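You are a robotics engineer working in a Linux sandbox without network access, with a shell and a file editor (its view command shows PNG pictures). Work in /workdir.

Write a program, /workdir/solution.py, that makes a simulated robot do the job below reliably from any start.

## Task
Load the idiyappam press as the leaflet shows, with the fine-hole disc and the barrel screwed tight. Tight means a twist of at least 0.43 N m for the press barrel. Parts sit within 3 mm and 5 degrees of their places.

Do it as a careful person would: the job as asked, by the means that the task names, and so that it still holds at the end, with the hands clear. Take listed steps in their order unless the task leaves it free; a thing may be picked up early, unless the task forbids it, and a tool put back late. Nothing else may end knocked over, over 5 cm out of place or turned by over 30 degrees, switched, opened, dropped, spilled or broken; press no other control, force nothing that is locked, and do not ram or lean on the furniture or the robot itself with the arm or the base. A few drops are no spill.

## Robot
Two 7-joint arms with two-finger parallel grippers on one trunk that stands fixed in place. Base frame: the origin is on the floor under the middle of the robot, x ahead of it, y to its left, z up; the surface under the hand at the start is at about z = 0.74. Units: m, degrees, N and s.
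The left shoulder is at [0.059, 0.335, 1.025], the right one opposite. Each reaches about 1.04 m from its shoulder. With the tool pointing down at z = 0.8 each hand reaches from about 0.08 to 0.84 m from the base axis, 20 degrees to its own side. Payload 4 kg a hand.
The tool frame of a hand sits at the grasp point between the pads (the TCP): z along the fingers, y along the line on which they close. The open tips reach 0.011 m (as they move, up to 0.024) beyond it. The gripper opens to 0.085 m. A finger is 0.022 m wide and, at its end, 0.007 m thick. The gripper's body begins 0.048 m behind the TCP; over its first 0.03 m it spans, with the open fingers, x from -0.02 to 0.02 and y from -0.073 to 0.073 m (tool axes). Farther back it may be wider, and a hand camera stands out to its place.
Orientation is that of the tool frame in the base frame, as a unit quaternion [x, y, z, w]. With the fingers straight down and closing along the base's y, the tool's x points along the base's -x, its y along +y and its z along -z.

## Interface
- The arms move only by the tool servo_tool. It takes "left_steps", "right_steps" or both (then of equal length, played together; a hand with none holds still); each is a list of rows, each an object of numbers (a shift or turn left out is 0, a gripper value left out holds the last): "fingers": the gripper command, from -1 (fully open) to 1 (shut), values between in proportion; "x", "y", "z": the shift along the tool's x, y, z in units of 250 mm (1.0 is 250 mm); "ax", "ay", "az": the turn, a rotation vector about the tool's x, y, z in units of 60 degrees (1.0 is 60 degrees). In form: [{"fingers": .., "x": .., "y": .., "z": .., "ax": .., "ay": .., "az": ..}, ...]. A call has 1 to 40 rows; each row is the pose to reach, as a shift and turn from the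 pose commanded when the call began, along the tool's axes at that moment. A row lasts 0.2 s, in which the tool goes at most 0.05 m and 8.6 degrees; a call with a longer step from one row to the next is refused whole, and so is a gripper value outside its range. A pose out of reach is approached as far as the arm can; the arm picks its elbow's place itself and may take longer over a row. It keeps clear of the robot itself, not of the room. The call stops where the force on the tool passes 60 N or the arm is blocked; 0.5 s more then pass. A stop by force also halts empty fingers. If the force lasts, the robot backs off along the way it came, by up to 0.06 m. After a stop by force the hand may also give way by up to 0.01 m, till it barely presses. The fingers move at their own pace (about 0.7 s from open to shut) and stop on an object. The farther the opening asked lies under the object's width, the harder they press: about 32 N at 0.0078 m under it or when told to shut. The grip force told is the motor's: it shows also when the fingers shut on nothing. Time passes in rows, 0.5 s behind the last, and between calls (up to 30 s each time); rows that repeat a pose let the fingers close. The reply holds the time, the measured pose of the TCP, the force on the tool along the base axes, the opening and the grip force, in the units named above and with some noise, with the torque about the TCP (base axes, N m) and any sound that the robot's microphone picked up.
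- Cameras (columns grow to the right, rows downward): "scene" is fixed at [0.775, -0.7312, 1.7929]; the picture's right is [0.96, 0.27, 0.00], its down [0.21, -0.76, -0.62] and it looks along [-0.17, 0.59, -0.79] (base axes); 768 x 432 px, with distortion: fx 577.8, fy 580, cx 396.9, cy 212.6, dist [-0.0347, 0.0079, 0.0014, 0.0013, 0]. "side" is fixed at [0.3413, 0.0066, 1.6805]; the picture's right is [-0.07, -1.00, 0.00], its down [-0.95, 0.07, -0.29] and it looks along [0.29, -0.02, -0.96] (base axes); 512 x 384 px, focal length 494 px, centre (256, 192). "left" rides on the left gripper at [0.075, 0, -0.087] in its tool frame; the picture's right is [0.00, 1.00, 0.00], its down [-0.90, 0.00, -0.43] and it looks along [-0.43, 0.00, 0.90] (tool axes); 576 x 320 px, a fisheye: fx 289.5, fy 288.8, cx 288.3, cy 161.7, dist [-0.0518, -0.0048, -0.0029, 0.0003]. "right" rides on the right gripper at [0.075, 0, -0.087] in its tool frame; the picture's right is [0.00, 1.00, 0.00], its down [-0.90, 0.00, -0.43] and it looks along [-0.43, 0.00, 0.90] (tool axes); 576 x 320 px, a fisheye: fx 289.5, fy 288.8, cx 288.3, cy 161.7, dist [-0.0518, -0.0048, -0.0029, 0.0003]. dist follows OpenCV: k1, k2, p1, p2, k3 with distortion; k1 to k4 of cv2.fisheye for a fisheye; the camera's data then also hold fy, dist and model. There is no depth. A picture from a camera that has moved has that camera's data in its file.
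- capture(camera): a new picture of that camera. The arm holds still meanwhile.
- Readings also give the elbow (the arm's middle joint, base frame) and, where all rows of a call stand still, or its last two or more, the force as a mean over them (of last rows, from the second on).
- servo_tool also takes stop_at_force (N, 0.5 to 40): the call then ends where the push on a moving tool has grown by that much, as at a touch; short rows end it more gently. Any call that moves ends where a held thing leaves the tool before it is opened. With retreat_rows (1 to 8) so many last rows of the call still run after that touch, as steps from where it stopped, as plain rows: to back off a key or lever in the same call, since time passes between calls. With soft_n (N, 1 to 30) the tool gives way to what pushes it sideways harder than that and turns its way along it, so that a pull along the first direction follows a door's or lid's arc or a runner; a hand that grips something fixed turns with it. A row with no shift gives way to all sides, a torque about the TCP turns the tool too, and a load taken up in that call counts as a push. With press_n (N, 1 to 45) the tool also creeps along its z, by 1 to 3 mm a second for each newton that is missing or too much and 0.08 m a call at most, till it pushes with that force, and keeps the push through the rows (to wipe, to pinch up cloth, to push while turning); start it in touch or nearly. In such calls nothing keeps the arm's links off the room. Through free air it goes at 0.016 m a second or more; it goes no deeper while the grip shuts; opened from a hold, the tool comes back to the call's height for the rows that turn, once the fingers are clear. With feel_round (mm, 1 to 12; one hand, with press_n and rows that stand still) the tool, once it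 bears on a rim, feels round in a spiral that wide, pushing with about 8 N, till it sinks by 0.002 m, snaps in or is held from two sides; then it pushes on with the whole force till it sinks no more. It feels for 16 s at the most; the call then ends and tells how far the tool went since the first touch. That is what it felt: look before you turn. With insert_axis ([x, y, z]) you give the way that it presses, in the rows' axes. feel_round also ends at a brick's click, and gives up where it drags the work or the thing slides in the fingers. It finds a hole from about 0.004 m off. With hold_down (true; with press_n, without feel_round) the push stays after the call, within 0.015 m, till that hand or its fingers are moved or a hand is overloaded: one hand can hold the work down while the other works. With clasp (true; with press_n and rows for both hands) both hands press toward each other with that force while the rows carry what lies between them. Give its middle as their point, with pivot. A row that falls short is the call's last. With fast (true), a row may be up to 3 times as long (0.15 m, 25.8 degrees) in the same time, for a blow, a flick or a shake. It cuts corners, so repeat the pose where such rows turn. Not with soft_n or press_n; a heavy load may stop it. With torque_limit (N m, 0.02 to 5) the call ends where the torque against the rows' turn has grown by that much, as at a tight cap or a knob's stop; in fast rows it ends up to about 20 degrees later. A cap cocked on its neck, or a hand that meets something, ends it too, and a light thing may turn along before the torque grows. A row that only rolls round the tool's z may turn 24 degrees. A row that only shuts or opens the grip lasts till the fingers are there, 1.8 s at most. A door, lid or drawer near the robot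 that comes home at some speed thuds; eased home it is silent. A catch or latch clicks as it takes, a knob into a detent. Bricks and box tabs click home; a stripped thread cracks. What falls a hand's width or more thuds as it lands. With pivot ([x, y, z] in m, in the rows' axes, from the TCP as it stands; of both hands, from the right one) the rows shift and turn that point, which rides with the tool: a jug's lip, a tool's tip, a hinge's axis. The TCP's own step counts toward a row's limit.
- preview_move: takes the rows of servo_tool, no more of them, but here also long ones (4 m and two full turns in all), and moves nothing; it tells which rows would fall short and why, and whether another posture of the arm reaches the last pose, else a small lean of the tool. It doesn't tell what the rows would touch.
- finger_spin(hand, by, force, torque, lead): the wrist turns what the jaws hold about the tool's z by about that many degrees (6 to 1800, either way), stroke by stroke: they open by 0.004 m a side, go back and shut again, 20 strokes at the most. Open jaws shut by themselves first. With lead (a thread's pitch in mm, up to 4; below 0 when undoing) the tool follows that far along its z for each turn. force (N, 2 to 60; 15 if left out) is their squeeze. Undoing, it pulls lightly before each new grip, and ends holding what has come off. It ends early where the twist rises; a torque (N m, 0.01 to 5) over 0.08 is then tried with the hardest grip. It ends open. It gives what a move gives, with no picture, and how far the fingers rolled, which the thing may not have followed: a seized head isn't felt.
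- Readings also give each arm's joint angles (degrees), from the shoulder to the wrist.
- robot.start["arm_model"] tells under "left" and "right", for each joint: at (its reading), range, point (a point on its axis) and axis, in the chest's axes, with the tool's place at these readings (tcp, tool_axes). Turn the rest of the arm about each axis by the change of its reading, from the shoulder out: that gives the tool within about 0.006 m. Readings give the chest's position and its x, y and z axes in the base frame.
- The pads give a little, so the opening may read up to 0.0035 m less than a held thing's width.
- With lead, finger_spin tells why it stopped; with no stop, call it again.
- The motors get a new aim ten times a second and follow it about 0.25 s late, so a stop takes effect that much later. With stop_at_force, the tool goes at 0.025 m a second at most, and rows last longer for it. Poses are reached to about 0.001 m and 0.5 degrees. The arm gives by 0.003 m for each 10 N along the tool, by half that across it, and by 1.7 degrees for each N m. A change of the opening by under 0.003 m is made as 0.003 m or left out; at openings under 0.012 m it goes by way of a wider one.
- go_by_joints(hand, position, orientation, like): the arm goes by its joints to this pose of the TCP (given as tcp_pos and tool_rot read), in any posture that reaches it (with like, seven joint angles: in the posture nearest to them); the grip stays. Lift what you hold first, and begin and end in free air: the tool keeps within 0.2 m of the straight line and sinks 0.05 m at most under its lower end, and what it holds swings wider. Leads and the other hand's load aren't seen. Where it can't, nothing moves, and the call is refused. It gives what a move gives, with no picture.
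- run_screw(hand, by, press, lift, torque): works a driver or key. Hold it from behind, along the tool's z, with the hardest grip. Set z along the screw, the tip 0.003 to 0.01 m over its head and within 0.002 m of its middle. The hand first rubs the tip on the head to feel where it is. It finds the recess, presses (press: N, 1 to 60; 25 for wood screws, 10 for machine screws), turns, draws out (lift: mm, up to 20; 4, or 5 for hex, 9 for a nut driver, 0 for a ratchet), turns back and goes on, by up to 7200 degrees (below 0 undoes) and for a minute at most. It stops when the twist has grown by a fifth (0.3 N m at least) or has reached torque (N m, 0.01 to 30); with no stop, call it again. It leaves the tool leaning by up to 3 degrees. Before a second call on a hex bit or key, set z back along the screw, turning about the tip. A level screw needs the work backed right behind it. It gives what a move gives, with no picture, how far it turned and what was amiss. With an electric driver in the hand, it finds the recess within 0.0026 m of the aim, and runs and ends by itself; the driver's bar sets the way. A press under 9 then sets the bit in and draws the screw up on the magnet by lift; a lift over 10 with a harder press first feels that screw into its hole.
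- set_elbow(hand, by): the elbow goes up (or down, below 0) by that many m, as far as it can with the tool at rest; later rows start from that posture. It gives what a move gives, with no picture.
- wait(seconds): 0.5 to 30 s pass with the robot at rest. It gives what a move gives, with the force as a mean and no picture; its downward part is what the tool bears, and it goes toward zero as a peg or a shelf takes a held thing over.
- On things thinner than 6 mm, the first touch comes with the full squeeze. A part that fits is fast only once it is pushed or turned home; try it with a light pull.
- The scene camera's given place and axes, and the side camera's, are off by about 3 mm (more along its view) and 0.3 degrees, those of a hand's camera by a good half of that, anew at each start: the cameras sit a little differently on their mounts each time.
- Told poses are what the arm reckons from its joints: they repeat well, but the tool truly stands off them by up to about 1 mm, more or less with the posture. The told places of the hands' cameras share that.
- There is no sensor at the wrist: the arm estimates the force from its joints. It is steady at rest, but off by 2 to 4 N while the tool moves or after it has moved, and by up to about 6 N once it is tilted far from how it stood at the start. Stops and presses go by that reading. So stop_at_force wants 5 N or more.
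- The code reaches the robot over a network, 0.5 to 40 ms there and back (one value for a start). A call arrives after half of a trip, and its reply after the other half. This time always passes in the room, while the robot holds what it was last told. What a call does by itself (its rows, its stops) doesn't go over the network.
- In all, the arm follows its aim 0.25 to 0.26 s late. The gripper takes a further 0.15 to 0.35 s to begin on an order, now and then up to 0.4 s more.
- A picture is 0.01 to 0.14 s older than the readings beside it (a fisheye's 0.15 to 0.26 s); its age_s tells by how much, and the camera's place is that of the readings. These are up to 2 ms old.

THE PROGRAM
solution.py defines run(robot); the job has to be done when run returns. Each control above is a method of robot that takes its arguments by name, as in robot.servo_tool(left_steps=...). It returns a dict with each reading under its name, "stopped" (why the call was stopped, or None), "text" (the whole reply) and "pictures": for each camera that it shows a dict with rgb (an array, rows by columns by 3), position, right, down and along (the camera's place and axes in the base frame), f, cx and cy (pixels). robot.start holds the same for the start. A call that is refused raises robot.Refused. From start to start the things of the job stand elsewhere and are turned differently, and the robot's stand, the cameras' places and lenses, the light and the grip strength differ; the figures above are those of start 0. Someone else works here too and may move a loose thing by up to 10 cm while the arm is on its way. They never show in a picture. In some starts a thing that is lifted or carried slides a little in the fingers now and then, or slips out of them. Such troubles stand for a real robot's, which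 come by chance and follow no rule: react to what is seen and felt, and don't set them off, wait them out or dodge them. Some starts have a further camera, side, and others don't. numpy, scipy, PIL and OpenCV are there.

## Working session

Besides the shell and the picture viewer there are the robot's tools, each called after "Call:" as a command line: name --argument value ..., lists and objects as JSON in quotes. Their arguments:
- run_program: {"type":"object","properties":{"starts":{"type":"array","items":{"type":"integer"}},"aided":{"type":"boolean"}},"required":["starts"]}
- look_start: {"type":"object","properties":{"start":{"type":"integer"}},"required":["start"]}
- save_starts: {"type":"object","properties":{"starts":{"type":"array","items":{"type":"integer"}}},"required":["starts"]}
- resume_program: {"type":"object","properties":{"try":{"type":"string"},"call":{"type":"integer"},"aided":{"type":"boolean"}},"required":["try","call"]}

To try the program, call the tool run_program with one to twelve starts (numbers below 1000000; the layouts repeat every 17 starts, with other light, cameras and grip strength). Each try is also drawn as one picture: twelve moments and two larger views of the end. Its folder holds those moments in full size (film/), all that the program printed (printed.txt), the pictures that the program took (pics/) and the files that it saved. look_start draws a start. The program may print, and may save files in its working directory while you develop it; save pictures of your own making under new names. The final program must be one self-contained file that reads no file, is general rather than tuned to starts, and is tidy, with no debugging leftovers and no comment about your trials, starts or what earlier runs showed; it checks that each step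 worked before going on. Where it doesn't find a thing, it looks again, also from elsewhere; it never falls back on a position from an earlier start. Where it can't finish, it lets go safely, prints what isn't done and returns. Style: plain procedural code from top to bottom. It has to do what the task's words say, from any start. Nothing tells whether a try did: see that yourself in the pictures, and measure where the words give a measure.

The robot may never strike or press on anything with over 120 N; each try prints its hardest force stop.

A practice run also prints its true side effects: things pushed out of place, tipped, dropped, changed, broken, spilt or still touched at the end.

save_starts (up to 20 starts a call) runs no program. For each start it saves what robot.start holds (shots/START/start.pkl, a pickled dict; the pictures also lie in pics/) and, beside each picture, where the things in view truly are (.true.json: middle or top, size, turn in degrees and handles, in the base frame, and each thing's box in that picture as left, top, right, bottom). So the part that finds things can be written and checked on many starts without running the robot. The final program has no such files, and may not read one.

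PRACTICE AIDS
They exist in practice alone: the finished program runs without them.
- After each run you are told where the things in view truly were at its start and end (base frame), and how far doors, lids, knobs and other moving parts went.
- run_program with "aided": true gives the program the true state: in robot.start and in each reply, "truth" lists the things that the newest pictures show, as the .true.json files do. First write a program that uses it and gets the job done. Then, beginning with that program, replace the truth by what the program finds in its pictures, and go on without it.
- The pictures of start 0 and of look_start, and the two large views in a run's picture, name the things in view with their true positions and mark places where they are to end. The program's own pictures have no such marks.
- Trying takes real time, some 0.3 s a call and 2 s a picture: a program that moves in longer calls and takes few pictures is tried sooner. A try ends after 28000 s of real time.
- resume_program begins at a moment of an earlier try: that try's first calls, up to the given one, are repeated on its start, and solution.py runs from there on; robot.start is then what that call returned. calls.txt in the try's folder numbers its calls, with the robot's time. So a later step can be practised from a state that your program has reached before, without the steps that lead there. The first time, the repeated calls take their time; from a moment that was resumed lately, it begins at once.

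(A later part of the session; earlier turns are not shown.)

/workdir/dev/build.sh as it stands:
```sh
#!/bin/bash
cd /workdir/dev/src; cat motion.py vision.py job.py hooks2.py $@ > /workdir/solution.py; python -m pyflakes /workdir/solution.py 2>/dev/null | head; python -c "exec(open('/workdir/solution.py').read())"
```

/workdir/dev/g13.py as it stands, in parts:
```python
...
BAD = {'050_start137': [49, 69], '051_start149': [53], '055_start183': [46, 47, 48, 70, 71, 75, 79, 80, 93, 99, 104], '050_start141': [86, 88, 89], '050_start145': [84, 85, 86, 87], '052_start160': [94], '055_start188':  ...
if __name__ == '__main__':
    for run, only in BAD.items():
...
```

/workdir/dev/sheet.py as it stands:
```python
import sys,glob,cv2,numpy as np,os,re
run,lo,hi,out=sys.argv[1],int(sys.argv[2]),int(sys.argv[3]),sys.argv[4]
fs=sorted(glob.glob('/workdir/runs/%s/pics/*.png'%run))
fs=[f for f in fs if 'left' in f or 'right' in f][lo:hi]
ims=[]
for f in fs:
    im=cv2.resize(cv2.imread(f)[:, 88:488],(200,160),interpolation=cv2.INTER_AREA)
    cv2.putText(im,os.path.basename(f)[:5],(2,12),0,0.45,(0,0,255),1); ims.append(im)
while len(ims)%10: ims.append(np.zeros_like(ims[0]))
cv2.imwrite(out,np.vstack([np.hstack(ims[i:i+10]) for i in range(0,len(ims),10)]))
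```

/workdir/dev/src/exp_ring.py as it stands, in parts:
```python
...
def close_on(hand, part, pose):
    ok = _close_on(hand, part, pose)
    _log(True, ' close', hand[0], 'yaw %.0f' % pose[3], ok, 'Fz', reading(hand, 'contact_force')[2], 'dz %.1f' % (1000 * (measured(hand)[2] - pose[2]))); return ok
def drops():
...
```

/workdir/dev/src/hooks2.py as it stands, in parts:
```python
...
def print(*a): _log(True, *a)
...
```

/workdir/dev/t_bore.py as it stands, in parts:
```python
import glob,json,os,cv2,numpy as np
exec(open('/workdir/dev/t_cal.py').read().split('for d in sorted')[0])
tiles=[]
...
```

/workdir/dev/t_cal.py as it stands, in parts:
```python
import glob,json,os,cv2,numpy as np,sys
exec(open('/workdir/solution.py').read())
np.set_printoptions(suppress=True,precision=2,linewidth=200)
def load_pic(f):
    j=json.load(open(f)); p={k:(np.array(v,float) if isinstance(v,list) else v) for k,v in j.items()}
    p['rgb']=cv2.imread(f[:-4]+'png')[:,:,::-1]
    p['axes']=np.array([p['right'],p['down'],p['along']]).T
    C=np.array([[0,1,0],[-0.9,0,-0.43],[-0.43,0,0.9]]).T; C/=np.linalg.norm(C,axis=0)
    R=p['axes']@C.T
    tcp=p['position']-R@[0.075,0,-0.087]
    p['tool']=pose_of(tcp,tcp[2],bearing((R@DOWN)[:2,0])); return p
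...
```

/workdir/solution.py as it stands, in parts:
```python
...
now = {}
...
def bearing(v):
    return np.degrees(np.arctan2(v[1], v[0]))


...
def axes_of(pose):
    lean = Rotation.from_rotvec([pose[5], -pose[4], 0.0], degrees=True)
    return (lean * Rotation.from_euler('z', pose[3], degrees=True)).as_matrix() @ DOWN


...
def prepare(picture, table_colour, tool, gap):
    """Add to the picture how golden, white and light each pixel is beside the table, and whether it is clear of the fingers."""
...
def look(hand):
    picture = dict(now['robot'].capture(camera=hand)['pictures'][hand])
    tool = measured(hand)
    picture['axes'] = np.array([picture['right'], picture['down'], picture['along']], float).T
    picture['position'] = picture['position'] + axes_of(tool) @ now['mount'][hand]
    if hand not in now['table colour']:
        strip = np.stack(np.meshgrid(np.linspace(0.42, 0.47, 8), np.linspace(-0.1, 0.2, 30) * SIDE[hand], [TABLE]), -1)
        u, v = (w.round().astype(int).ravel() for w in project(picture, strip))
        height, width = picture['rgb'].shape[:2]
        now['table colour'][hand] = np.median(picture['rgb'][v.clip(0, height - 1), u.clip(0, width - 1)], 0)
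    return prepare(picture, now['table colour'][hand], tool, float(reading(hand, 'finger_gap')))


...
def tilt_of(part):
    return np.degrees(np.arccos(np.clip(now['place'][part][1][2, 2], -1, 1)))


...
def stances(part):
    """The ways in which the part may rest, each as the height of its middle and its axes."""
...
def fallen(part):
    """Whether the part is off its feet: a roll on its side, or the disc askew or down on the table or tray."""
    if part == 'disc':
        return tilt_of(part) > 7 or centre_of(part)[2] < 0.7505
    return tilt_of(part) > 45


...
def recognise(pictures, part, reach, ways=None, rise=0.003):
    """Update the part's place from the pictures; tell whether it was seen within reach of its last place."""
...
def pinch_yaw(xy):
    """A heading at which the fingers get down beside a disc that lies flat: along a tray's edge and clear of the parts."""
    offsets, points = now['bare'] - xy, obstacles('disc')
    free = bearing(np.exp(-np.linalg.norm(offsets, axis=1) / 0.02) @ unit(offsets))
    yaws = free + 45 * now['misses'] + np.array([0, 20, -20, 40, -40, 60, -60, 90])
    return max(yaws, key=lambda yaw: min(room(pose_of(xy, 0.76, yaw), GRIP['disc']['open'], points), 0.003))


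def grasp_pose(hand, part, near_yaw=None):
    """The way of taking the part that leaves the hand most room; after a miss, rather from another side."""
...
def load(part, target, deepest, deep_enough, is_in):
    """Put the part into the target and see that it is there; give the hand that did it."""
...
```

View /workdir/dev/tmp.png

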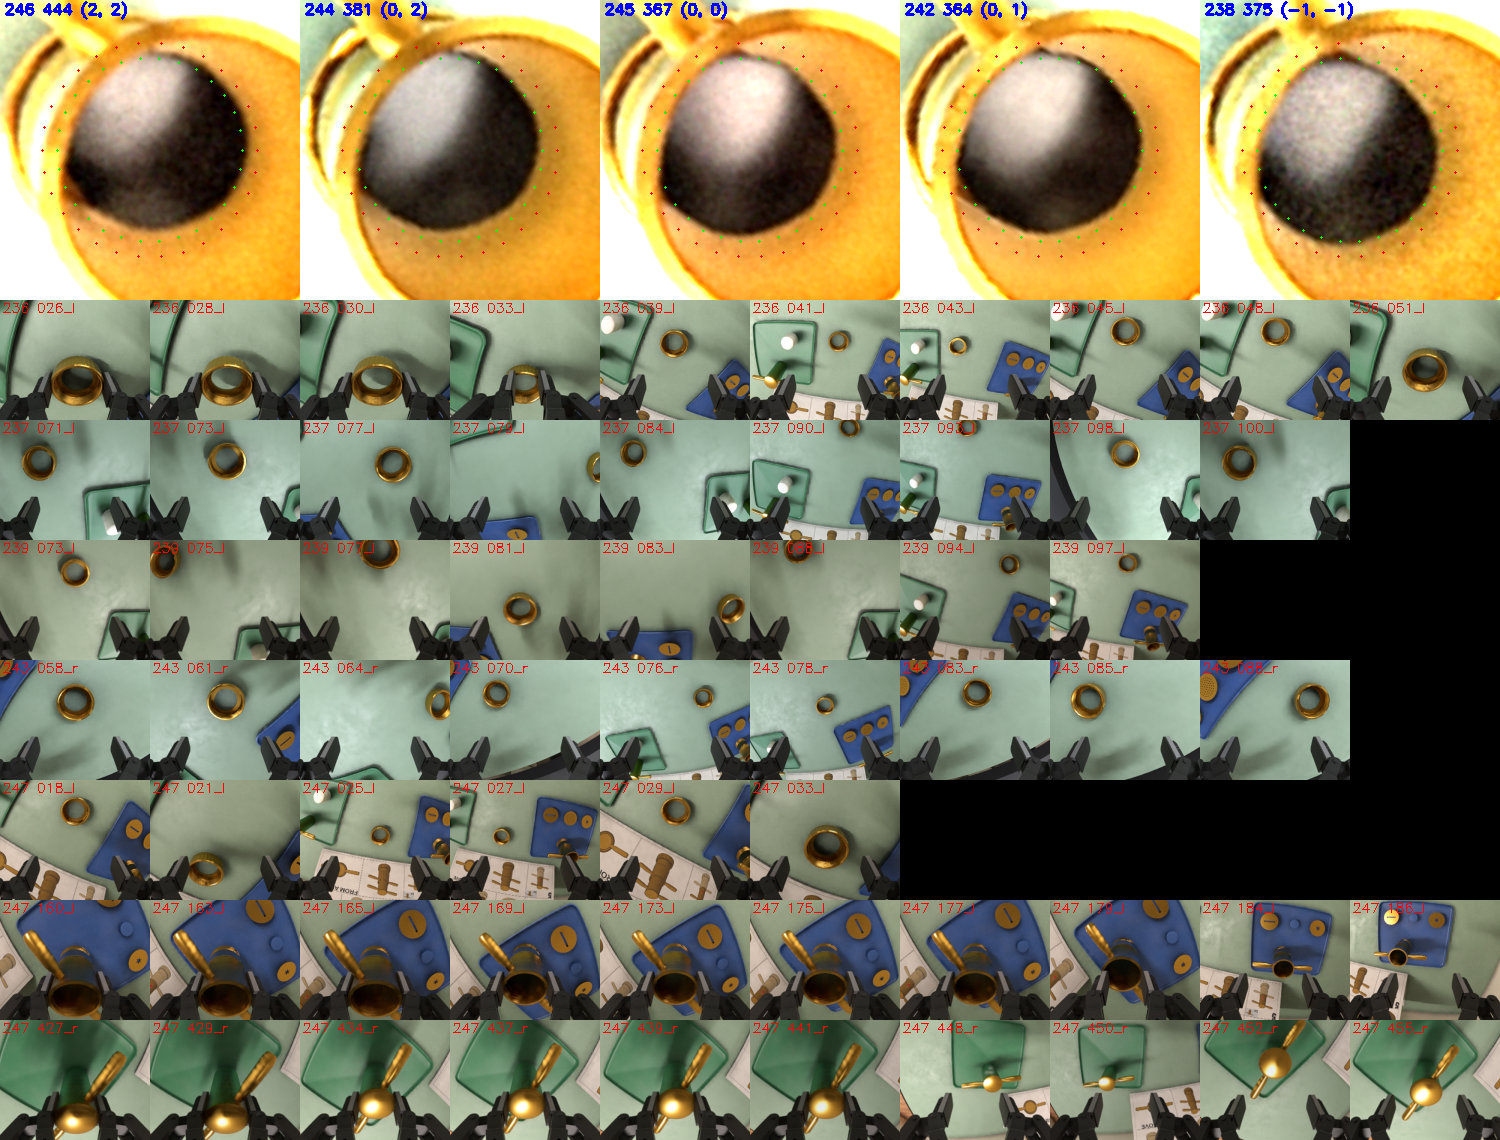

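Call:
run_program --starts '[248,249,250,251,252,253,254,255,256,257,258,259]'

```text
start 248: the program ran to its end; ended at 598 s after 449 calls; force stops 0; side effects: none; picture: runs/078_start248/film.png
truly, at the start (base frame, m): press ring middle [0.696, -0.036, 0.751], turned -84.0 degrees; fine-hole disc middle [0.658, 0.185, 0.757], turned -83.0 degrees; dough roll middle [0.668, -0.196, 0.77], turned -91.0 degrees; press plunger middle [0.767, -0.237, 0.795], turned -91.0 degrees; press barrel middle [0.762, 0.198, 0.791], turned -83.0 degrees; star disc middle [0.649, 0.254, 0.757], turned -83.0 degrees; slot disc middle [0.666, 0.115, 0.757], turned -83.0 degrees; blue tray middle [0.712, 0.192, 0.748], turned -83.0 degrees; green tray middle [0.722, -0.236, 0.745], turned -91.0 degrees
truly, at the end (base frame, m): press ring middle [0.454, -0.008, 0.751], turned 138.0 degrees; fine-hole disc middle [0.454, -0.008, 0.745], turned 176.0 degrees; dough roll middle [0.454, -0.008, 0.772], turned -92.0 degrees; press plunger middle [0.453, -0.007, 0.849], turned -57.0 degrees; press barrel middle [0.454, -0.008, 0.794], turned 122.0 degrees; star disc middle [0.649, 0.254, 0.757], turned -83.0 degrees; slot disc middle [0.666, 0.115, 0.757], turned -83.0 degrees; green tray middle [0.722, -0.236, 0.745], turned -91.0 degrees; blue tray middle [0.713, 0.191, 0.748], turned -83.0 degrees
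The barrel is tight, at a twist of 0.97 N m.
The press is loaded.

start 249: the program ran to its end; ended at 520 s after 370 calls; force stops 0; side effects: none; picture: runs/078_start249/film.png
truly, at the start (base frame, m): press ring middle [0.661, -0.079, 0.751], turned -104.0 degrees; fine-hole disc middle [0.6, 0.117, 0.757], turned -77.0 degrees; dough roll middle [0.607, -0.247, 0.77], turned -89.0 degrees; press plunger middle [0.708, -0.285, 0.795], turned -89.0 degrees; press barrel middle [0.702, 0.141, 0.791], turned -77.0 degrees; star disc middle [0.584, 0.185, 0.757], turned -77.0 degrees; green tray middle [0.663, -0.286, 0.745], turned -89.0 degrees; blue tray middle [0.653, 0.129, 0.748], turned -77.0 degrees; slot disc middle [0.616, 0.049, 0.757], turned -77.0 degrees
truly, at the end (base frame, m): press ring middle [0.46, -0.003, 0.751], turned 116.0 degrees; fine-hole disc middle [0.46, -0.004, 0.745], turned 163.0 degrees; dough roll middle [0.459, -0.003, 0.772], turned -95.0 degrees; press plunger middle [0.46, -0.003, 0.849], turned -62.0 degrees; press barrel middle [0.46, -0.003, 0.794], turned 117.0 degrees; star disc middle [0.584, 0.185, 0.757], turned -77.0 degrees; green tray middle [0.663, -0.286, 0.745], turned -89.0 degrees; blue tray middle [0.653, 0.129, 0.748], turned -77.0 degrees; slot disc middle [0.616, 0.049, 0.757], turned -77.0 degrees
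The barrel is tight, at a twist of 0.83 N m.
The press is loaded.

start 250: the program ran to its end; ended at 487 s after 403 calls; force stops 0; side effects: none; picture: runs/078_start250/film.png
truly, at the start (base frame, m): press ring middle [0.665, -0.065, 0.751], turned -92.0 degrees; fine-hole disc middle [0.602, 0.174, 0.757], turned -103.0 degrees; dough roll middle [0.582, -0.245, 0.77], turned -74.0 degrees; press plunger middle [0.689, -0.255, 0.795], turned -74.0 degrees; press barrel middle [0.705, 0.151, 0.791], turned -103.0 degrees; green tray middle [0.646, -0.268, 0.745], turned -74.0 degrees; slot disc middle [0.587, 0.106, 0.757], turned -103.0 degrees; star disc middle [0.618, 0.243, 0.757], turned -103.0 degrees; blue tray middle [0.656, 0.162, 0.748], turned -103.0 degrees
truly, at the end (base frame, m): press ring middle [0.45, 0.0, 0.751], turned -87.0 degrees; fine-hole disc middle [0.511, 0.202, 0.747], turned -94.0 degrees; dough roll middle [0.582, -0.245, 0.77], turned -74.0 degrees; press plunger middle [0.689, -0.255, 0.795], turned -74.0 degrees; press barrel middle [0.686, 0.152, 0.791], turned -101.0 degrees; star disc middle [0.597, 0.241, 0.757], turned -101.0 degrees; green tray middle [0.646, -0.268, 0.745], turned -74.0 degrees; slot disc middle [0.57, 0.104, 0.757], turned -101.0 degrees; blue tray middle [0.637, 0.162, 0.748], turned -101.0 degrees
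Stopped: the disc cannot be picked up. Not done: laying the fine-hole disc in the ring; setting the barrel in the ring; screwing the barrel tight; putting in the dough; resting the plunger on the dough.

start 251: the program ran to its end; ended at 515 s after 370 calls; force stops 0; side effects: none; picture: runs/078_start251/film.png
truly, at the start (base frame, m): press ring middle [0.633, -0.03, 0.751], turned -75.0 degrees; fine-hole disc middle [0.604, 0.21, 0.757], turned -94.0 degrees; dough roll middle [0.607, -0.187, 0.77], turned -99.0 degrees; press plunger middle [0.699, -0.242, 0.795], turned -99.0 degrees; press barrel middle [0.709, 0.202, 0.791], turned -94.0 degrees; slot disc middle [0.599, 0.14, 0.757], turned -94.0 degrees; star disc middle [0.61, 0.28, 0.757], turned -94.0 degrees; blue tray middle [0.659, 0.206, 0.748], turned -94.0 degrees; green tray middle [0.655, -0.235, 0.745], turned -99.0 degrees; leaflet middle [0.904, -0.008, 0.873], turned -92.0 degrees
truly, at the end (base frame, m): press ring middle [0.468, -0.013, 0.751], turned 155.0 degrees; fine-hole disc middle [0.467, -0.014, 0.745], turned 163.0 degrees; dough roll middle [0.468, -0.012, 0.772], turned -93.0 degrees; press plunger middle [0.468, -0.013, 0.849], turned -54.0 degrees; press barrel middle [0.468, -0.013, 0.794], turned 125.0 degrees; star disc middle [0.61, 0.28, 0.757], turned -94.0 degrees; slot disc middle [0.599, 0.14, 0.757], turned -94.0 degrees; green tray middle [0.655, -0.235, 0.745], turned -99.0 degrees; blue tray middle [0.659, 0.206, 0.748], turned -94.0 degrees
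The barrel is tight, at a twist of 0.95 N m.
The press is loaded.

start 252: the program ran to its end; ended at 547 s after 392 calls; force stops 0; side effects: none; picture: runs/078_start252/film.png
truly, at the start (base frame, m): press ring middle [0.694, 0.087, 0.751], turned -105.0 degrees; fine-hole disc middle [0.645, 0.326, 0.757], turned -97.0 degrees; dough roll middle [0.65, -0.096, 0.77], turned -81.0 degrees; press plunger middle [0.756, -0.12, 0.795], turned -81.0 degrees; press barrel middle [0.749, 0.313, 0.791], turned -97.0 degrees; green tray middle [0.711, -0.127, 0.745], turned -81.0 degrees; slot disc middle [0.636, 0.257, 0.757], turned -97.0 degrees; star disc middle [0.654, 0.395, 0.757], turned -97.0 degrees; blue tray middle [0.7, 0.319, 0.748], turned -97.0 degrees
truly, at the end (base frame, m): press ring middle [0.451, -0.001, 0.751], turned 113.0 degrees; fine-hole disc middle [0.45, -0.002, 0.745], turned 144.0 degrees; dough roll middle [0.451, -0.001, 0.772], turned -73.0 degrees; press plunger middle [0.451, -0.001, 0.849], turned -64.0 degrees; press barrel middle [0.451, -0.001, 0.794], turned 115.0 degrees; slot disc middle [0.636, 0.257, 0.757], turned -97.0 degrees; star disc middle [0.654, 0.395, 0.757], turned -97.0 degrees; blue tray middle [0.7, 0.319, 0.748], turned -97.0 degrees; green tray middle [0.711, -0.127, 0.745], turned -81.0 degrees
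The barrel is tight, at a twist of 0.71 N m.
The press is loaded.

start 253: the program ran to its end; ended at 679 s after 507 calls; force stops 0; side effects: none; picture: runs/078_start253/film.png
truly, at the start (base frame, m): press ring middle [0.684, 0.081, 0.751], turned -100.0 degrees; fine-hole disc middle [0.645, 0.327, 0.757], turned -95.0 degrees; dough roll middle [0.642, -0.075, 0.77], turned -87.0 degrees; press plunger middle [0.744, -0.109, 0.795], turned -87.0 degrees; press barrel middle [0.749, 0.318, 0.791], turned -95.0 degrees; green tray middle [0.699, -0.112, 0.745], turned -87.0 degrees; slot disc middle [0.639, 0.257, 0.757], turned -95.0 degrees; star disc middle [0.651, 0.396, 0.757], turned -95.0 degrees; blue tray middle [0.699, 0.322, 0.748], turned -95.0 degrees
truly, at the end (base frame, m): press ring middle [0.461, -0.004, 0.751], turned 114.0 degrees; fine-hole disc middle [0.46, -0.004, 0.745], turned 159.0 degrees; dough roll middle [0.46, -0.003, 0.772], turned -90.0 degrees; press plunger middle [0.461, -0.003, 0.849], turned -60.0 degrees; press barrel middle [0.461, -0.004, 0.794], turned 118.0 degrees; slot disc middle [0.638, 0.257, 0.757], turned -95.0 degrees; star disc middle [0.65, 0.396, 0.757], turned -95.0 degrees; blue tray middle [0.699, 0.322, 0.748], turned -95.0 degrees; green tray middle [0.699, -0.112, 0.745], turned -87.0 degrees
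The barrel is tight, at a twist of 0.80 N m.
The press is loaded.

start 254: the program ran to its end; ended at 500 s after 358 calls; force stops 0; side effects: none; picture: runs/078_start254/film.png
truly, at the start (base frame, m): press ring middle [0.568, 0.012, 0.751], turned -83.0 degrees; fine-hole disc middle [0.552, 0.23, 0.757], turned -87.0 degrees; dough roll middle [0.564, -0.139, 0.77], turned -93.0 degrees; press plunger middle [0.662, -0.185, 0.795], turned -93.0 degrees; press barrel middle [0.657, 0.236, 0.791], turned -87.0 degrees; star disc middle [0.549, 0.3, 0.757], turned -87.0 degrees; slot disc middle [0.556, 0.161, 0.757], turned -87.0 degrees; blue tray middle [0.607, 0.233, 0.748], turned -87.0 degrees; green tray middle [0.617, -0.183, 0.745], turned -93.0 degrees
truly, at the end (base frame, m): press ring middle [0.458, -0.007, 0.751], turned 145.0 degrees; fine-hole disc middle [0.458, -0.008, 0.745], turned 169.0 degrees; dough roll middle [0.458, -0.008, 0.772], turned -93.0 degrees; press plunger middle [0.458, -0.007, 0.849], turned -54.0 degrees; press barrel middle [0.458, -0.007, 0.794], turned 126.0 degrees; star disc middle [0.549, 0.3, 0.757], turned -87.0 degrees; slot disc middle [0.556, 0.161, 0.757], turned -87.0 degrees; blue tray middle [0.607, 0.233, 0.748], turned -87.0 degrees; green tray middle [0.617, -0.183, 0.745], turned -93.0 degrees
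The barrel is tight, at a twist of 0.91 N m.
The press is loaded.

start 255: the program ran to its end; ended at 515 s after 370 calls; force stops 0; side effects: none; picture: runs/078_start255/film.png
truly, at the start (base frame, m): press ring middle [0.661, 0.002, 0.751], turned -84.0 degrees; fine-hole disc middle [0.603, 0.219, 0.757], turned -95.0 degrees; dough roll middle [0.621, -0.192, 0.77], turned -91.0 degrees; press plunger middle [0.72, -0.233, 0.795], turned -91.0 degrees; press barrel middle [0.707, 0.21, 0.791], turned -95.0 degrees; slot disc middle [0.597, 0.149, 0.757], turned -95.0 degrees; star disc middle [0.609, 0.289, 0.757], turned -95.0 degrees; green tray middle [0.675, -0.232, 0.745], turned -91.0 degrees; blue tray middle [0.657, 0.214, 0.748], turned -95.0 degrees
truly, at the end (base frame, m): press ring middle [0.456, 0.0, 0.751], turned 136.0 degrees; fine-hole disc middle [0.457, 0.0, 0.745], turned 161.0 degrees; dough roll middle [0.457, 0.002, 0.772], turned -93.0 degrees; press plunger middle [0.456, 0.001, 0.849], turned -57.0 degrees; press barrel middle [0.456, 0.0, 0.794], turned 122.0 degrees; star disc middle [0.609, 0.289, 0.757], turned -95.0 degrees; slot disc middle [0.597, 0.149, 0.757], turned -95.0 degrees; blue tray middle [0.657, 0.214, 0.748], turned -95.0 degrees; green tray middle [0.675, -0.232, 0.745], turned -91.0 degrees
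The barrel is tight, at a twist of 0.96 N m.
The press is loaded.

start 256: the program ran to its end; ended at 501 s after 366 calls; force stops 0; side effects: none; picture: runs/078_start256/film.png
truly, at the start (base frame, m): press ring middle [0.598, -0.039, 0.751], turned -112.0 degrees; fine-hole disc middle [0.551, 0.213, 0.757], turned -95.0 degrees; dough roll middle [0.561, -0.189, 0.77], turned -102.0 degrees; press plunger middle [0.65, -0.248, 0.795], turned -102.0 degrees; press barrel middle [0.656, 0.203, 0.791], turned -95.0 degrees; star disc middle [0.557, 0.282, 0.757], turned -95.0 degrees; slot disc middle [0.545, 0.143, 0.757], turned -95.0 degrees; blue tray middle [0.606, 0.208, 0.748], turned -95.0 degrees; green tray middle [0.606, -0.239, 0.745], turned -102.0 degrees
truly, at the end (base frame, m): press ring middle [0.464, -0.008, 0.751], turned 114.0 degrees; fine-hole disc middle [0.464, -0.008, 0.745], turned 162.0 degrees; dough roll middle [0.465, -0.006, 0.772], turned -101.0 degrees; press plunger middle [0.464, -0.008, 0.849], turned -55.0 degrees; press barrel middle [0.464, -0.008, 0.794], turned 124.0 degrees; star disc middle [0.558, 0.282, 0.757], turned -95.0 degrees; slot disc middle [0.545, 0.143, 0.757], turned -95.0 degrees; green tray middle [0.606, -0.239, 0.745], turned -102.0 degrees; blue tray middle [0.606, 0.207, 0.748], turned -95.0 degrees
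The barrel is tight, at a twist of 0.89 N m.
The press is loaded.

start 257: the program ran to its end; ended at 510 s after 365 calls; force stops 0; side effects: none; picture: runs/078_start257/film.png
truly, at the start (base frame, m): press ring middle [0.597, 0.052, 0.751], turned -105.0 degrees; fine-hole disc middle [0.566, 0.242, 0.757], turned -91.0 degrees; dough roll middle [0.559, -0.142, 0.77], turned -92.0 degrees; press plunger middle [0.657, -0.186, 0.795], turned -92.0 degrees; press barrel middle [0.671, 0.24, 0.791], turned -91.0 degrees; slot disc middle [0.564, 0.172, 0.757], turned -91.0 degrees; star disc middle [0.567, 0.312, 0.757], turned -91.0 degrees; blue tray middle [0.621, 0.241, 0.748], turned -91.0 degrees; green tray middle [0.612, -0.184, 0.745], turned -92.0 degrees; leaflet middle [0.866, 0.045, 0.873], turned -94.0 degrees
truly, at the end (base frame, m): press ring middle [0.451, -0.007, 0.751], turned 115.0 degrees; fine-hole disc middle [0.451, -0.008, 0.745], turned 158.0 degrees; dough roll middle [0.45, -0.007, 0.772], turned -93.0 degrees; press plunger middle [0.45, -0.007, 0.849], turned -63.0 degrees; press barrel middle [0.451, -0.007, 0.794], turned 117.0 degrees; star disc middle [0.567, 0.312, 0.757], turned -91.0 degrees; slot disc middle [0.564, 0.172, 0.757], turned -91.0 degrees; blue tray middle [0.621, 0.241, 0.748], turned -91.0 degrees; green tray middle [0.612, -0.184, 0.745], turned -92.0 degrees
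The barrel is tight, at a twist of 0.78 N m.
The press is loaded.

start 258: the program ran to its end; ended at 526 s after 397 calls; force stops 0; side effects: none; picture: runs/078_start258/film.png
truly, at the start (base frame, m): press ring middle [0.652, -0.071, 0.751], turned -88.0 degrees; fine-hole disc middle [0.593, 0.16, 0.757], turned -88.0 degrees; dough roll middle [0.603, -0.259, 0.77], turned -95.0 degrees; press plunger middle [0.699, -0.308, 0.795], turned -95.0 degrees; press barrel middle [0.698, 0.163, 0.791], turned -88.0 degrees; star disc middle [0.59, 0.23, 0.757], turned -88.0 degrees; slot disc middle [0.595, 0.09, 0.757], turned -88.0 degrees; blue tray middle [0.648, 0.162, 0.748], turned -88.0 degrees; green tray middle [0.654, -0.304, 0.745], turned -95.0 degrees
truly, at the end (base frame, m): press ring middle [0.454, 0.001, 0.751], turned 136.0 degrees; fine-hole disc middle [0.453, 0.001, 0.745], turned 162.0 degrees; dough roll middle [0.454, 0.002, 0.772], turned -93.0 degrees; press plunger middle [0.454, 0.002, 0.849], turned -59.0 degrees; press barrel middle [0.454, 0.001, 0.794], turned 120.0 degrees; star disc middle [0.59, 0.23, 0.757], turned -88.0 degrees; green tray middle [0.654, -0.304, 0.745], turned -95.0 degrees; blue tray middle [0.648, 0.162, 0.748], turned -88.0 degrees; slot disc middle [0.595, 0.09, 0.757], turned -88.0 degrees
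The barrel is tight, at a twist of 0.92 N m.
The press is loaded.

start 259: the program ran to its end; ended at 508 s after 368 calls; force stops 0; side effects: none; picture: runs/078_start259/film.png
truly, at the start (base frame, m): press ring middle [0.645, 0.004, 0.751], turned -89.0 degrees; fine-hole disc middle [0.602, 0.178, 0.757], turned -80.0 degrees; dough roll middle [0.603, -0.19, 0.77], turned -88.0 degrees; press plunger middle [0.704, -0.226, 0.795], turned -88.0 degrees; press barrel middle [0.705, 0.196, 0.791], turned -80.0 degrees; star disc middle [0.59, 0.247, 0.757], turned -80.0 degrees; slot disc middle [0.614, 0.109, 0.757], turned -80.0 degrees; blue tray middle [0.656, 0.187, 0.748], turned -80.0 degrees; green tray middle [0.659, -0.228, 0.745], turned -88.0 degrees
truly, at the end (base frame, m): press ring middle [0.448, -0.001, 0.751], turned 139.0 degrees; fine-hole disc middle [0.449, 0.0, 0.745], turned 165.0 degrees; dough roll middle [0.448, 0.0, 0.772], turned -93.0 degrees; press plunger middle [0.448, -0.001, 0.849], turned -51.0 degrees; press barrel middle [0.448, -0.001, 0.794], turned 128.0 degrees; star disc middle [0.59, 0.247, 0.757], turned -80.0 degrees; green tray middle [0.659, -0.228, 0.745], turned -88.0 degrees; blue tray middle [0.656, 0.187, 0.748], turned -80.0 degrees; slot disc middle [0.614, 0.109, 0.757], turned -80.0 degrees
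The barrel is tight, at a twist of 0.85 N m.
The press is loaded.
```

```bash
cd /workdir; cmp solution.py dev/final_077.py && echo same; cat > dev/events.py <<'E'
import glob,json,os,sys
for d in sorted(glob.glob('/workdir/runs/%s_start*'%sys.argv[1])):
    fs=sorted(glob.glob(d+'/pics/*_left.json')+glob.glob(d+'/pics/*_right.json'))
    high=[os.path.basename(f)[:5] for f in fs if json.load(open(f))['position'][2]>1.045 and int(os.path.basename(f)[:3])>14]
    print(d[-3:],len(fs),'pictures; tightenings',(open(d+'/calls.txt').read().count('go_by_joints')-2)/2,'; hunts',high)
E
python dev/events.py 077; python dev/events.py 078
```

```text
same
236 104 pictures; tightenings 1.0 ; hunts ['041_l', '043_l']
237 100 pictures; tightenings 1.0 ; hunts ['090_l', '093_l']
238 94 pictures; tightenings 1.0 ; hunts []
239 106 pictures; tightenings 1.0 ; hunts ['094_l', '097_l']
240 88 pictures; tightenings 1.0 ; hunts []
241 93 pictures; tightenings 1.0 ; hunts []
242 91 pictures; tightenings 1.0 ; hunts []
243 109 pictures; tightenings 2.0 ; hunts ['076_r', '078_r']
244 99 pictures; tightenings 1.0 ; hunts []
245 92 pictures; tightenings 1.0 ; hunts []
246 115 pictures; tightenings 1.0 ; hunts ['091_l', '094_l', '463_r', '465_r']
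247 120 pictures; tightenings 1.0 ; hunts ['025_l', '027_l', '184_l', '186_l', '448_r', '450_r']
248 119 pictures; tightenings 1.0 ; hunts ['105_l', '107_l', '137_l', '139_l', '444_r', '446_r']
249 92 pictures; tightenings 1.0 ; hunts []
250 101 pictures; tightenings 0.0 ; hunts ['024_r', '027_r', '126_l', '128_l', '146_l', '149_l', '166_l', '168_l', '188_l', '190_l', '207_l', '209_l', '219_l', '221_l', '242_l', '244_l', '263_l', '265_l', '293_l', '295_l', '323_l', '325_l', '351_l', '353_l', '382_l', '384_l', '412_l', '414_l', '441_l', '443_l']
251 93 pictures; tightenings 1.0 ; hunts []
252 100 pictures; tightenings 1.0 ; hunts ['094_l', '096_l']
253 139 pictures; tightenings 1.0 ; hunts ['079_r', '081_r', '149_l', '151_l', '238_l', '240_l', '509_r', '511_r']
254 86 pictures; tightenings 1.0 ; hunts []
255 94 pictures; tightenings 1.0 ; hunts []
256 91 pictures; tightenings 1.0 ; hunts []
257 88 pictures; tightenings 1.0 ; hunts []
258 102 pictures; tightenings 1.0 ; hunts ['099_l', '101_l']
259 92 pictures; tightenings 1.0 ; hunts []
```

```bash
cd /workdir; python dev/sheet.py 078_start250 33 103 dev/s250.png
```

```text
(no output)
```

View /workdir/dev/s250.png

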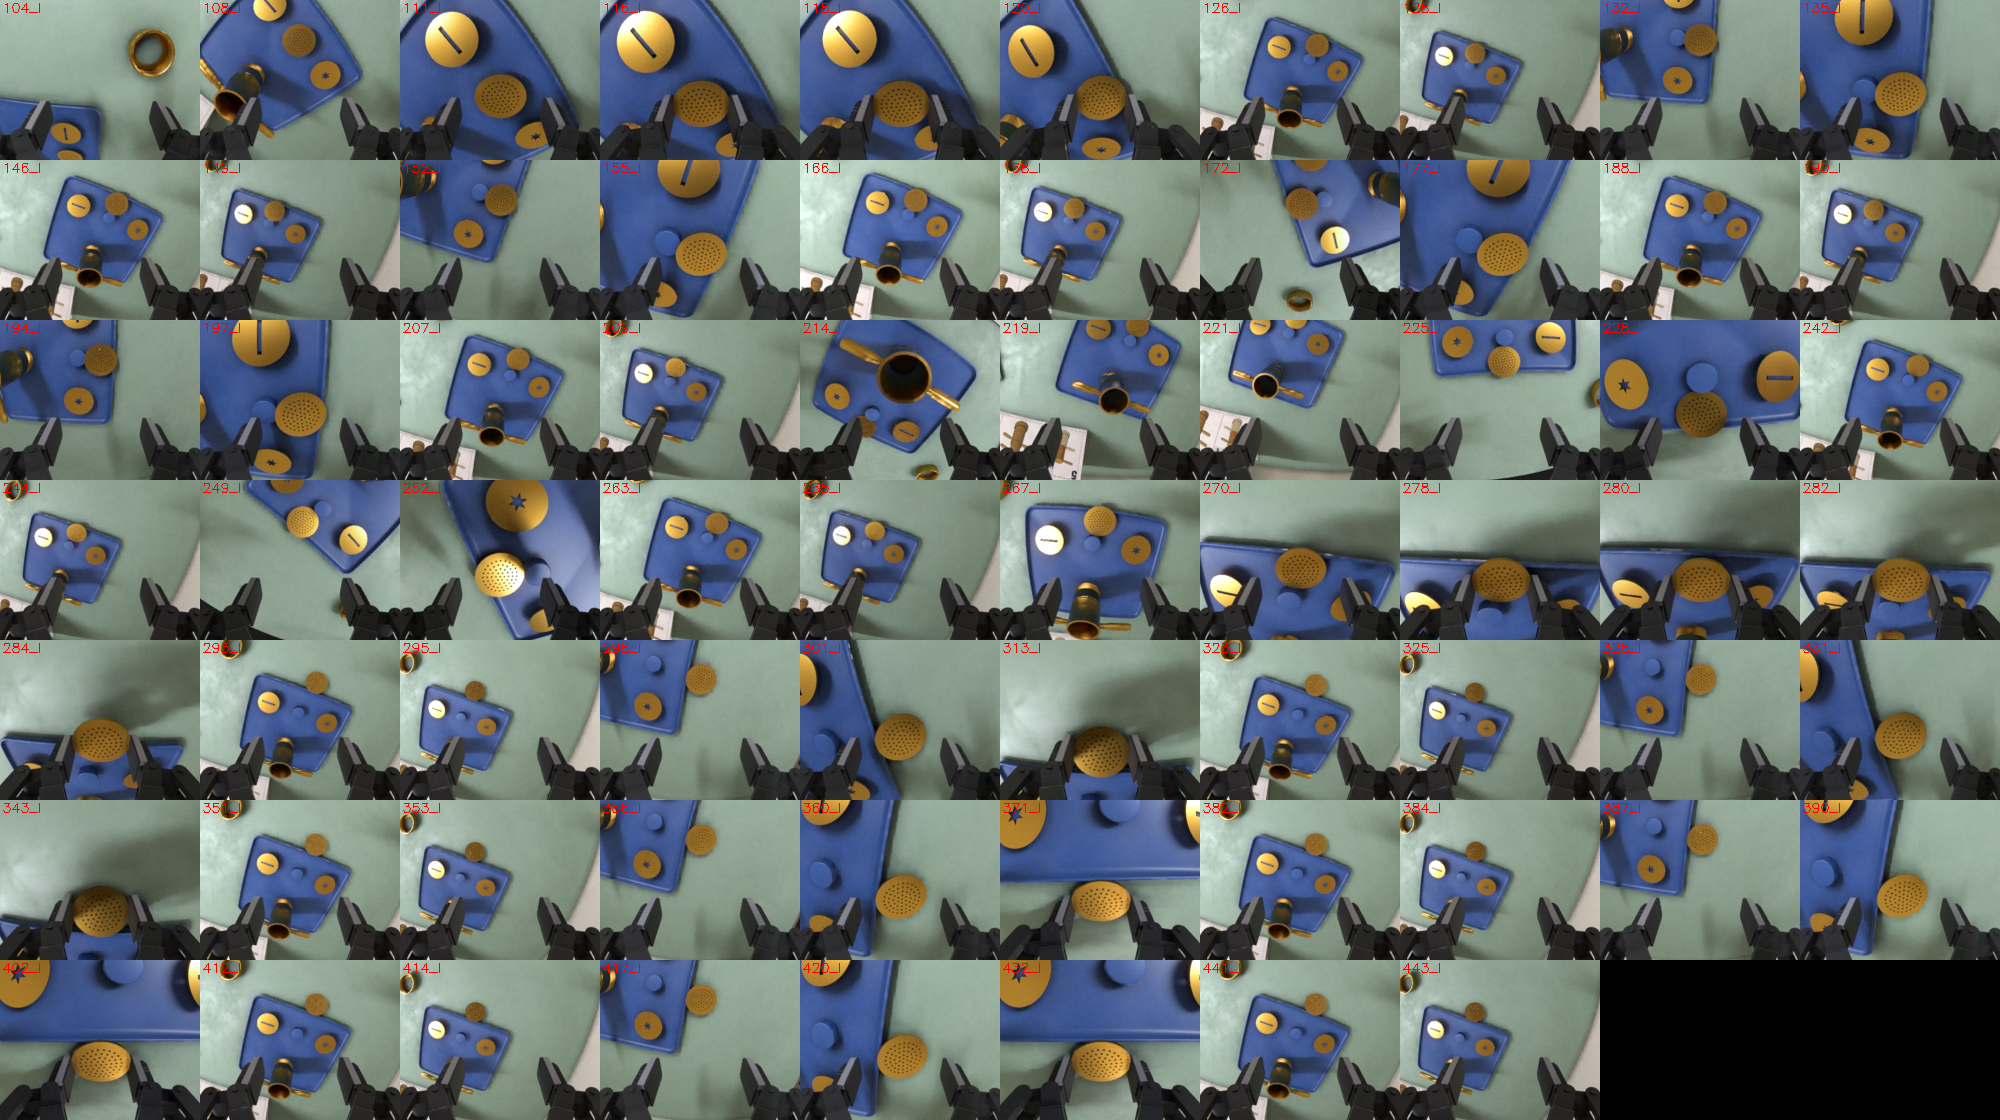

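```bash
cd /workdir; dev/build.sh
```

```text
(no output)
```

Call:
run_program --starts '[250]' --aided true

```text
start 250: the program ran to its end; ended at 528 s after 392 calls; force stops 0; side effects: none; picture: runs/079_start250/film.png
truly, at the start (base frame, m): press ring middle [0.665, -0.065, 0.751], turned -92.0 degrees; fine-hole disc middle [0.602, 0.174, 0.757], turned -103.0 degrees; dough roll middle [0.582, -0.245, 0.77], turned -74.0 degrees; press plunger middle [0.689, -0.255, 0.795], turned -74.0 degrees; press barrel middle [0.705, 0.151, 0.791], turned -103.0 degrees; green tray middle [0.646, -0.268, 0.745], turned -74.0 degrees; slot disc middle [0.587, 0.106, 0.757], turned -103.0 degrees; star disc middle [0.618, 0.243, 0.757], turned -103.0 degrees; blue tray middle [0.656, 0.162, 0.748], turned -103.0 degrees
truly, at the end (base frame, m): press ring middle [0.456, 0.0, 0.751], turned 136.0 degrees; fine-hole disc middle [0.456, -0.001, 0.745], turned 165.0 degrees; dough roll middle [0.457, 0.001, 0.772], turned -77.0 degrees; press plunger middle [0.456, 0.0, 0.849], turned -53.0 degrees; press barrel middle [0.456, 0.0, 0.794], turned 125.0 degrees; star disc middle [0.618, 0.243, 0.757], turned -103.0 degrees; green tray middle [0.646, -0.268, 0.745], turned -74.0 degrees; slot disc middle [0.587, 0.106, 0.757], turned -103.0 degrees; blue tray middle [0.656, 0.162, 0.748], turned -103.0 degrees
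  31.2 call 18 hunt right ring from pick<set_ring
FELT 101.6 [0.456, 0.0, 0.794]
TWIST 0.86
The barrel is tight, at a twist of 0.86 N m.
The press is loaded.
END 528 s, 392 calls, 99 pictures
```

```bash
cd /workdir; cp dev/final_077.py solution.py; grep -E "SEEN [0-9]+ disc|HELD [0-9]+ disc|LOST|touch_down<pinch|fingers<pinch" runs/079_start250/full.txt | cut -c1-190 | sed -E 's/foot err \[[^]]*\] yaw err -?0.0 //; s/ +/ /g' | head -70
```

```text
SEEN 3 disc 0.45 [0.6027 0.1772 0.7551] err [ 0.7 3.2 -1.9] tilt 0.0/0 m 1.00 survey
SEEN 29 disc 0.015 [0.6026 0.175 0.7561] err [ 0.6 1. -0.9] tilt 0.0/0 m 1.00 find<pick<load<load_disc
SEEN 30 disc 0.008 [0.6026 0.1748 0.7574] err [0.6 0.8 0.4] tilt 0.0/0 m 1.00 pick<load<load_disc
HELD 31 disc True [0.602 0.1755 0.7581] err [-0. 0.5 1.1] tilt 0.2/1 m 1.00 off [-0.1 0.3 16.5]
HELD 32 disc True [0.602 0.1751 0.7684] err [1. 0.1 0.4] tilt 0.2/1 m 1.00 off [ 0. -0. 16.9]
HELD 33 disc True [0.5634 0.1906 0.7697] err [ 0.4 -0.4 0.7] tilt 0.6/1 m 1.00 off [ 0.3 -0.4 16.3]
HELD 34 disc True [0.5305 0.1558 0.7681] err [ 0.5 -0.2 0.1] tilt 0.4/1 m 1.00 off [ 0. -0.7 16.7]
HELD 35 disc True [0.4976 0.1212 0.769 ] err [0.6 0.2 0. ] tilt 0.3/1 m 1.00 off [ 0.1 -0.8 17.2]
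HELD 36 disc True [0.4642 0.0869 0.7689] err [ 1.2 0.9 -0.1] tilt 0.6/1 m 1.00 off [-0.4 -0.7 17. ]
HELD 37 disc True [0.4639 0.086 0.7739] err [ 0.9 -0. -0.1] tilt 0.7/1 m 1.00 off [ 0. -1.1 17. ]
HELD 38 disc True [0.4589 0.0569 0.7733] err [ 0.9 -0.1 -0.7] tilt 0.8/1 m 1.00 off [ 0.1 -0.7 17.2]
```

```bash
cd /workdir; cat > dev/t_250.py <<'E'
import glob,json,os,cv2,numpy as np,pickle,sys
src=open('/workdir/dev/t_cal.py').read().split('for d in sorted')[0].replace("exec(open('/workdir/solution.py').read())","exec(''.join(open('/workdir/dev/src/%s.py'%n).read() for n in ('motion','vision','job')))")
exec(src)
D=pickle.load(open('/workdir/runs/079_start250/data.pkl','rb'))
now.update(pickle.loads(D[33]['state'])); now['held']=None
def P(n,gap=0.07):
    p=load_pic('/workdir/runs/078_start250/pics/%03d_left.json'%n)
    p['position']=p['position']+axes_of(p['tool'])@now['mount']['left']
    return prepare(p,now['table colour']['left'],p['tool'],gap)
def show(tag,ok):
    c,a=now['place']['disc']; print(tag,ok,(c*1000).round(1),'tilt %.1f toward %.0f'%(tilt_of('disc'),bearing(a[:2,2])),'fallen',fallen('disc'),'yaw %.0f'%grasp_pose('left','disc')[3],'pinch_yaw %.0f'%pinch_yaw(c[:2]))
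if __name__=='__main__':
  for k,(a,b,c,d) in enumerate(((126,128,132,135),(146,149,152,155),(166,168,172,177),(188,190,194,197),(219,221,225,228),(242,244,249,252),(263,265,267,270),(293,295,298,301),(323,325,328,331))):
    now['misses']=min(k,6)
    show('hunt %d'%b,recognise([P(a),P(b)],'disc',0.14,stances('disc')))
    ok=recognise([P(c)],'disc',0.015)
    show('   pick %d (tool yaw %.0f)'%(d,P(d)['tool'][3]),recognise([P(c),P(d)],'disc',0.008))
E
python dev/t_250.py; sed -n 95,125p runs/078_start250/calls.txt | tr '\n' ';'
```

```text
hunt 128 True [569.4 186.2 752.7] tilt 3.9 toward 178 fallen False yaw 80 pinch_yaw 168
   pick 135 (tool yaw 80) True [570.3 184.5 755.9] tilt 3.9 toward 178 fallen False yaw 80 pinch_yaw 168
hunt 149 True [568.1 186.7 751. ] tilt 4.7 toward 174 fallen False yaw 95 pinch_yaw 213
   pick 155 (tool yaw 95) True [568.4 184.7 754.3] tilt 4.7 toward 174 fallen False yaw 95 pinch_yaw 213
hunt 168 True [559.8 185.1 751.1] tilt 3.9 toward 174 fallen False yaw 240 pinch_yaw 257
   pick 177 (tool yaw 100) True [560.6 184.  753.8] tilt 3.9 toward 174 fallen False yaw 240 pinch_yaw 257
hunt 190 True [556.1 182.7 752.4] tilt 3.3 toward 173 fallen False yaw 80 pinch_yaw 302
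   pick 197 (tool yaw 80) True [556.9 180.2 755.9] tilt 3.3 toward 173 fallen False yaw 80 pinch_yaw 302
hunt 221 True [546.1 185.3 744.6] tilt 3.2 toward -51 fallen True yaw 165 pinch_yaw 345
   pick 228 (tool yaw 165) True [546.7 182.6 748.9] tilt 8.7 toward -27 fallen True yaw 153 pinch_yaw 345
hunt 244 True [549.1 188.7 746. ] tilt 5.2 toward -10 fallen True yaw 211 pinch_yaw 391
   pick 252 (tool yaw -120) True [550.9 188.  750.9] tilt 5.2 toward -10 fallen False yaw 240 pinch_yaw 391
hunt 265 True [548.  188.6 749.3] tilt 7.7 toward -4 fallen True yaw -4 pinch_yaw 436
   pick 270 (tool yaw -4) True [547.5 187.6 751.4] tilt 10.8 toward -9 fallen True yaw -9 pinch_yaw 436
hunt 295 True [510.7 200.8 745.6] tilt 1.2 toward -80 fallen True yaw 93 pinch_yaw 93
   pick 301 (tool yaw 66) True [510.8 198.8 747.9] tilt 13.7 toward 170 fallen True yaw -10 pinch_yaw 418
hunt 325 True [511.  200.5 743.3] tilt 2.0 toward -152 fallen True yaw 87 pinch_yaw 447
   pick 331 (tool yaw 68) True [510.7 198.8 747.3] tilt 13.4 toward 171 fallen True yaw -9 pinch_yaw 417
95 110.8 s capture;96 111.8 s servo_tool;97 113.0 s servo_tool;98 115.2 s servo_tool;99 115.3 s capture;100 116.4 s servo_tool;101 116.4 s capture;102 117.7 s servo_tool;103 117.7 s capture;104 119.5 s servo_tool;105 121.0 s servo_tool;106 122.1 s servo_tool;107 124.0 s servo_tool;108 124.0 s capture;109 125.3 s servo_tool;110 125.3 s capture;111 127.4 s servo_tool;112 128.9 s servo_tool;113 128.9 s capture;114 129.9 s servo_tool;115 131.2 s servo_tool;116 131.2 s capture;117 132.2 s servo_tool;118 133.5 s servo_tool;119 135.2 s servo_tool;120 137.4 s servo_tool;121 138.9 s servo_tool;122 140.0 s servo_tool;123 141.6 s servo_tool;124 143.1 s set_elbow;125 144.4 s servo_tool;
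```

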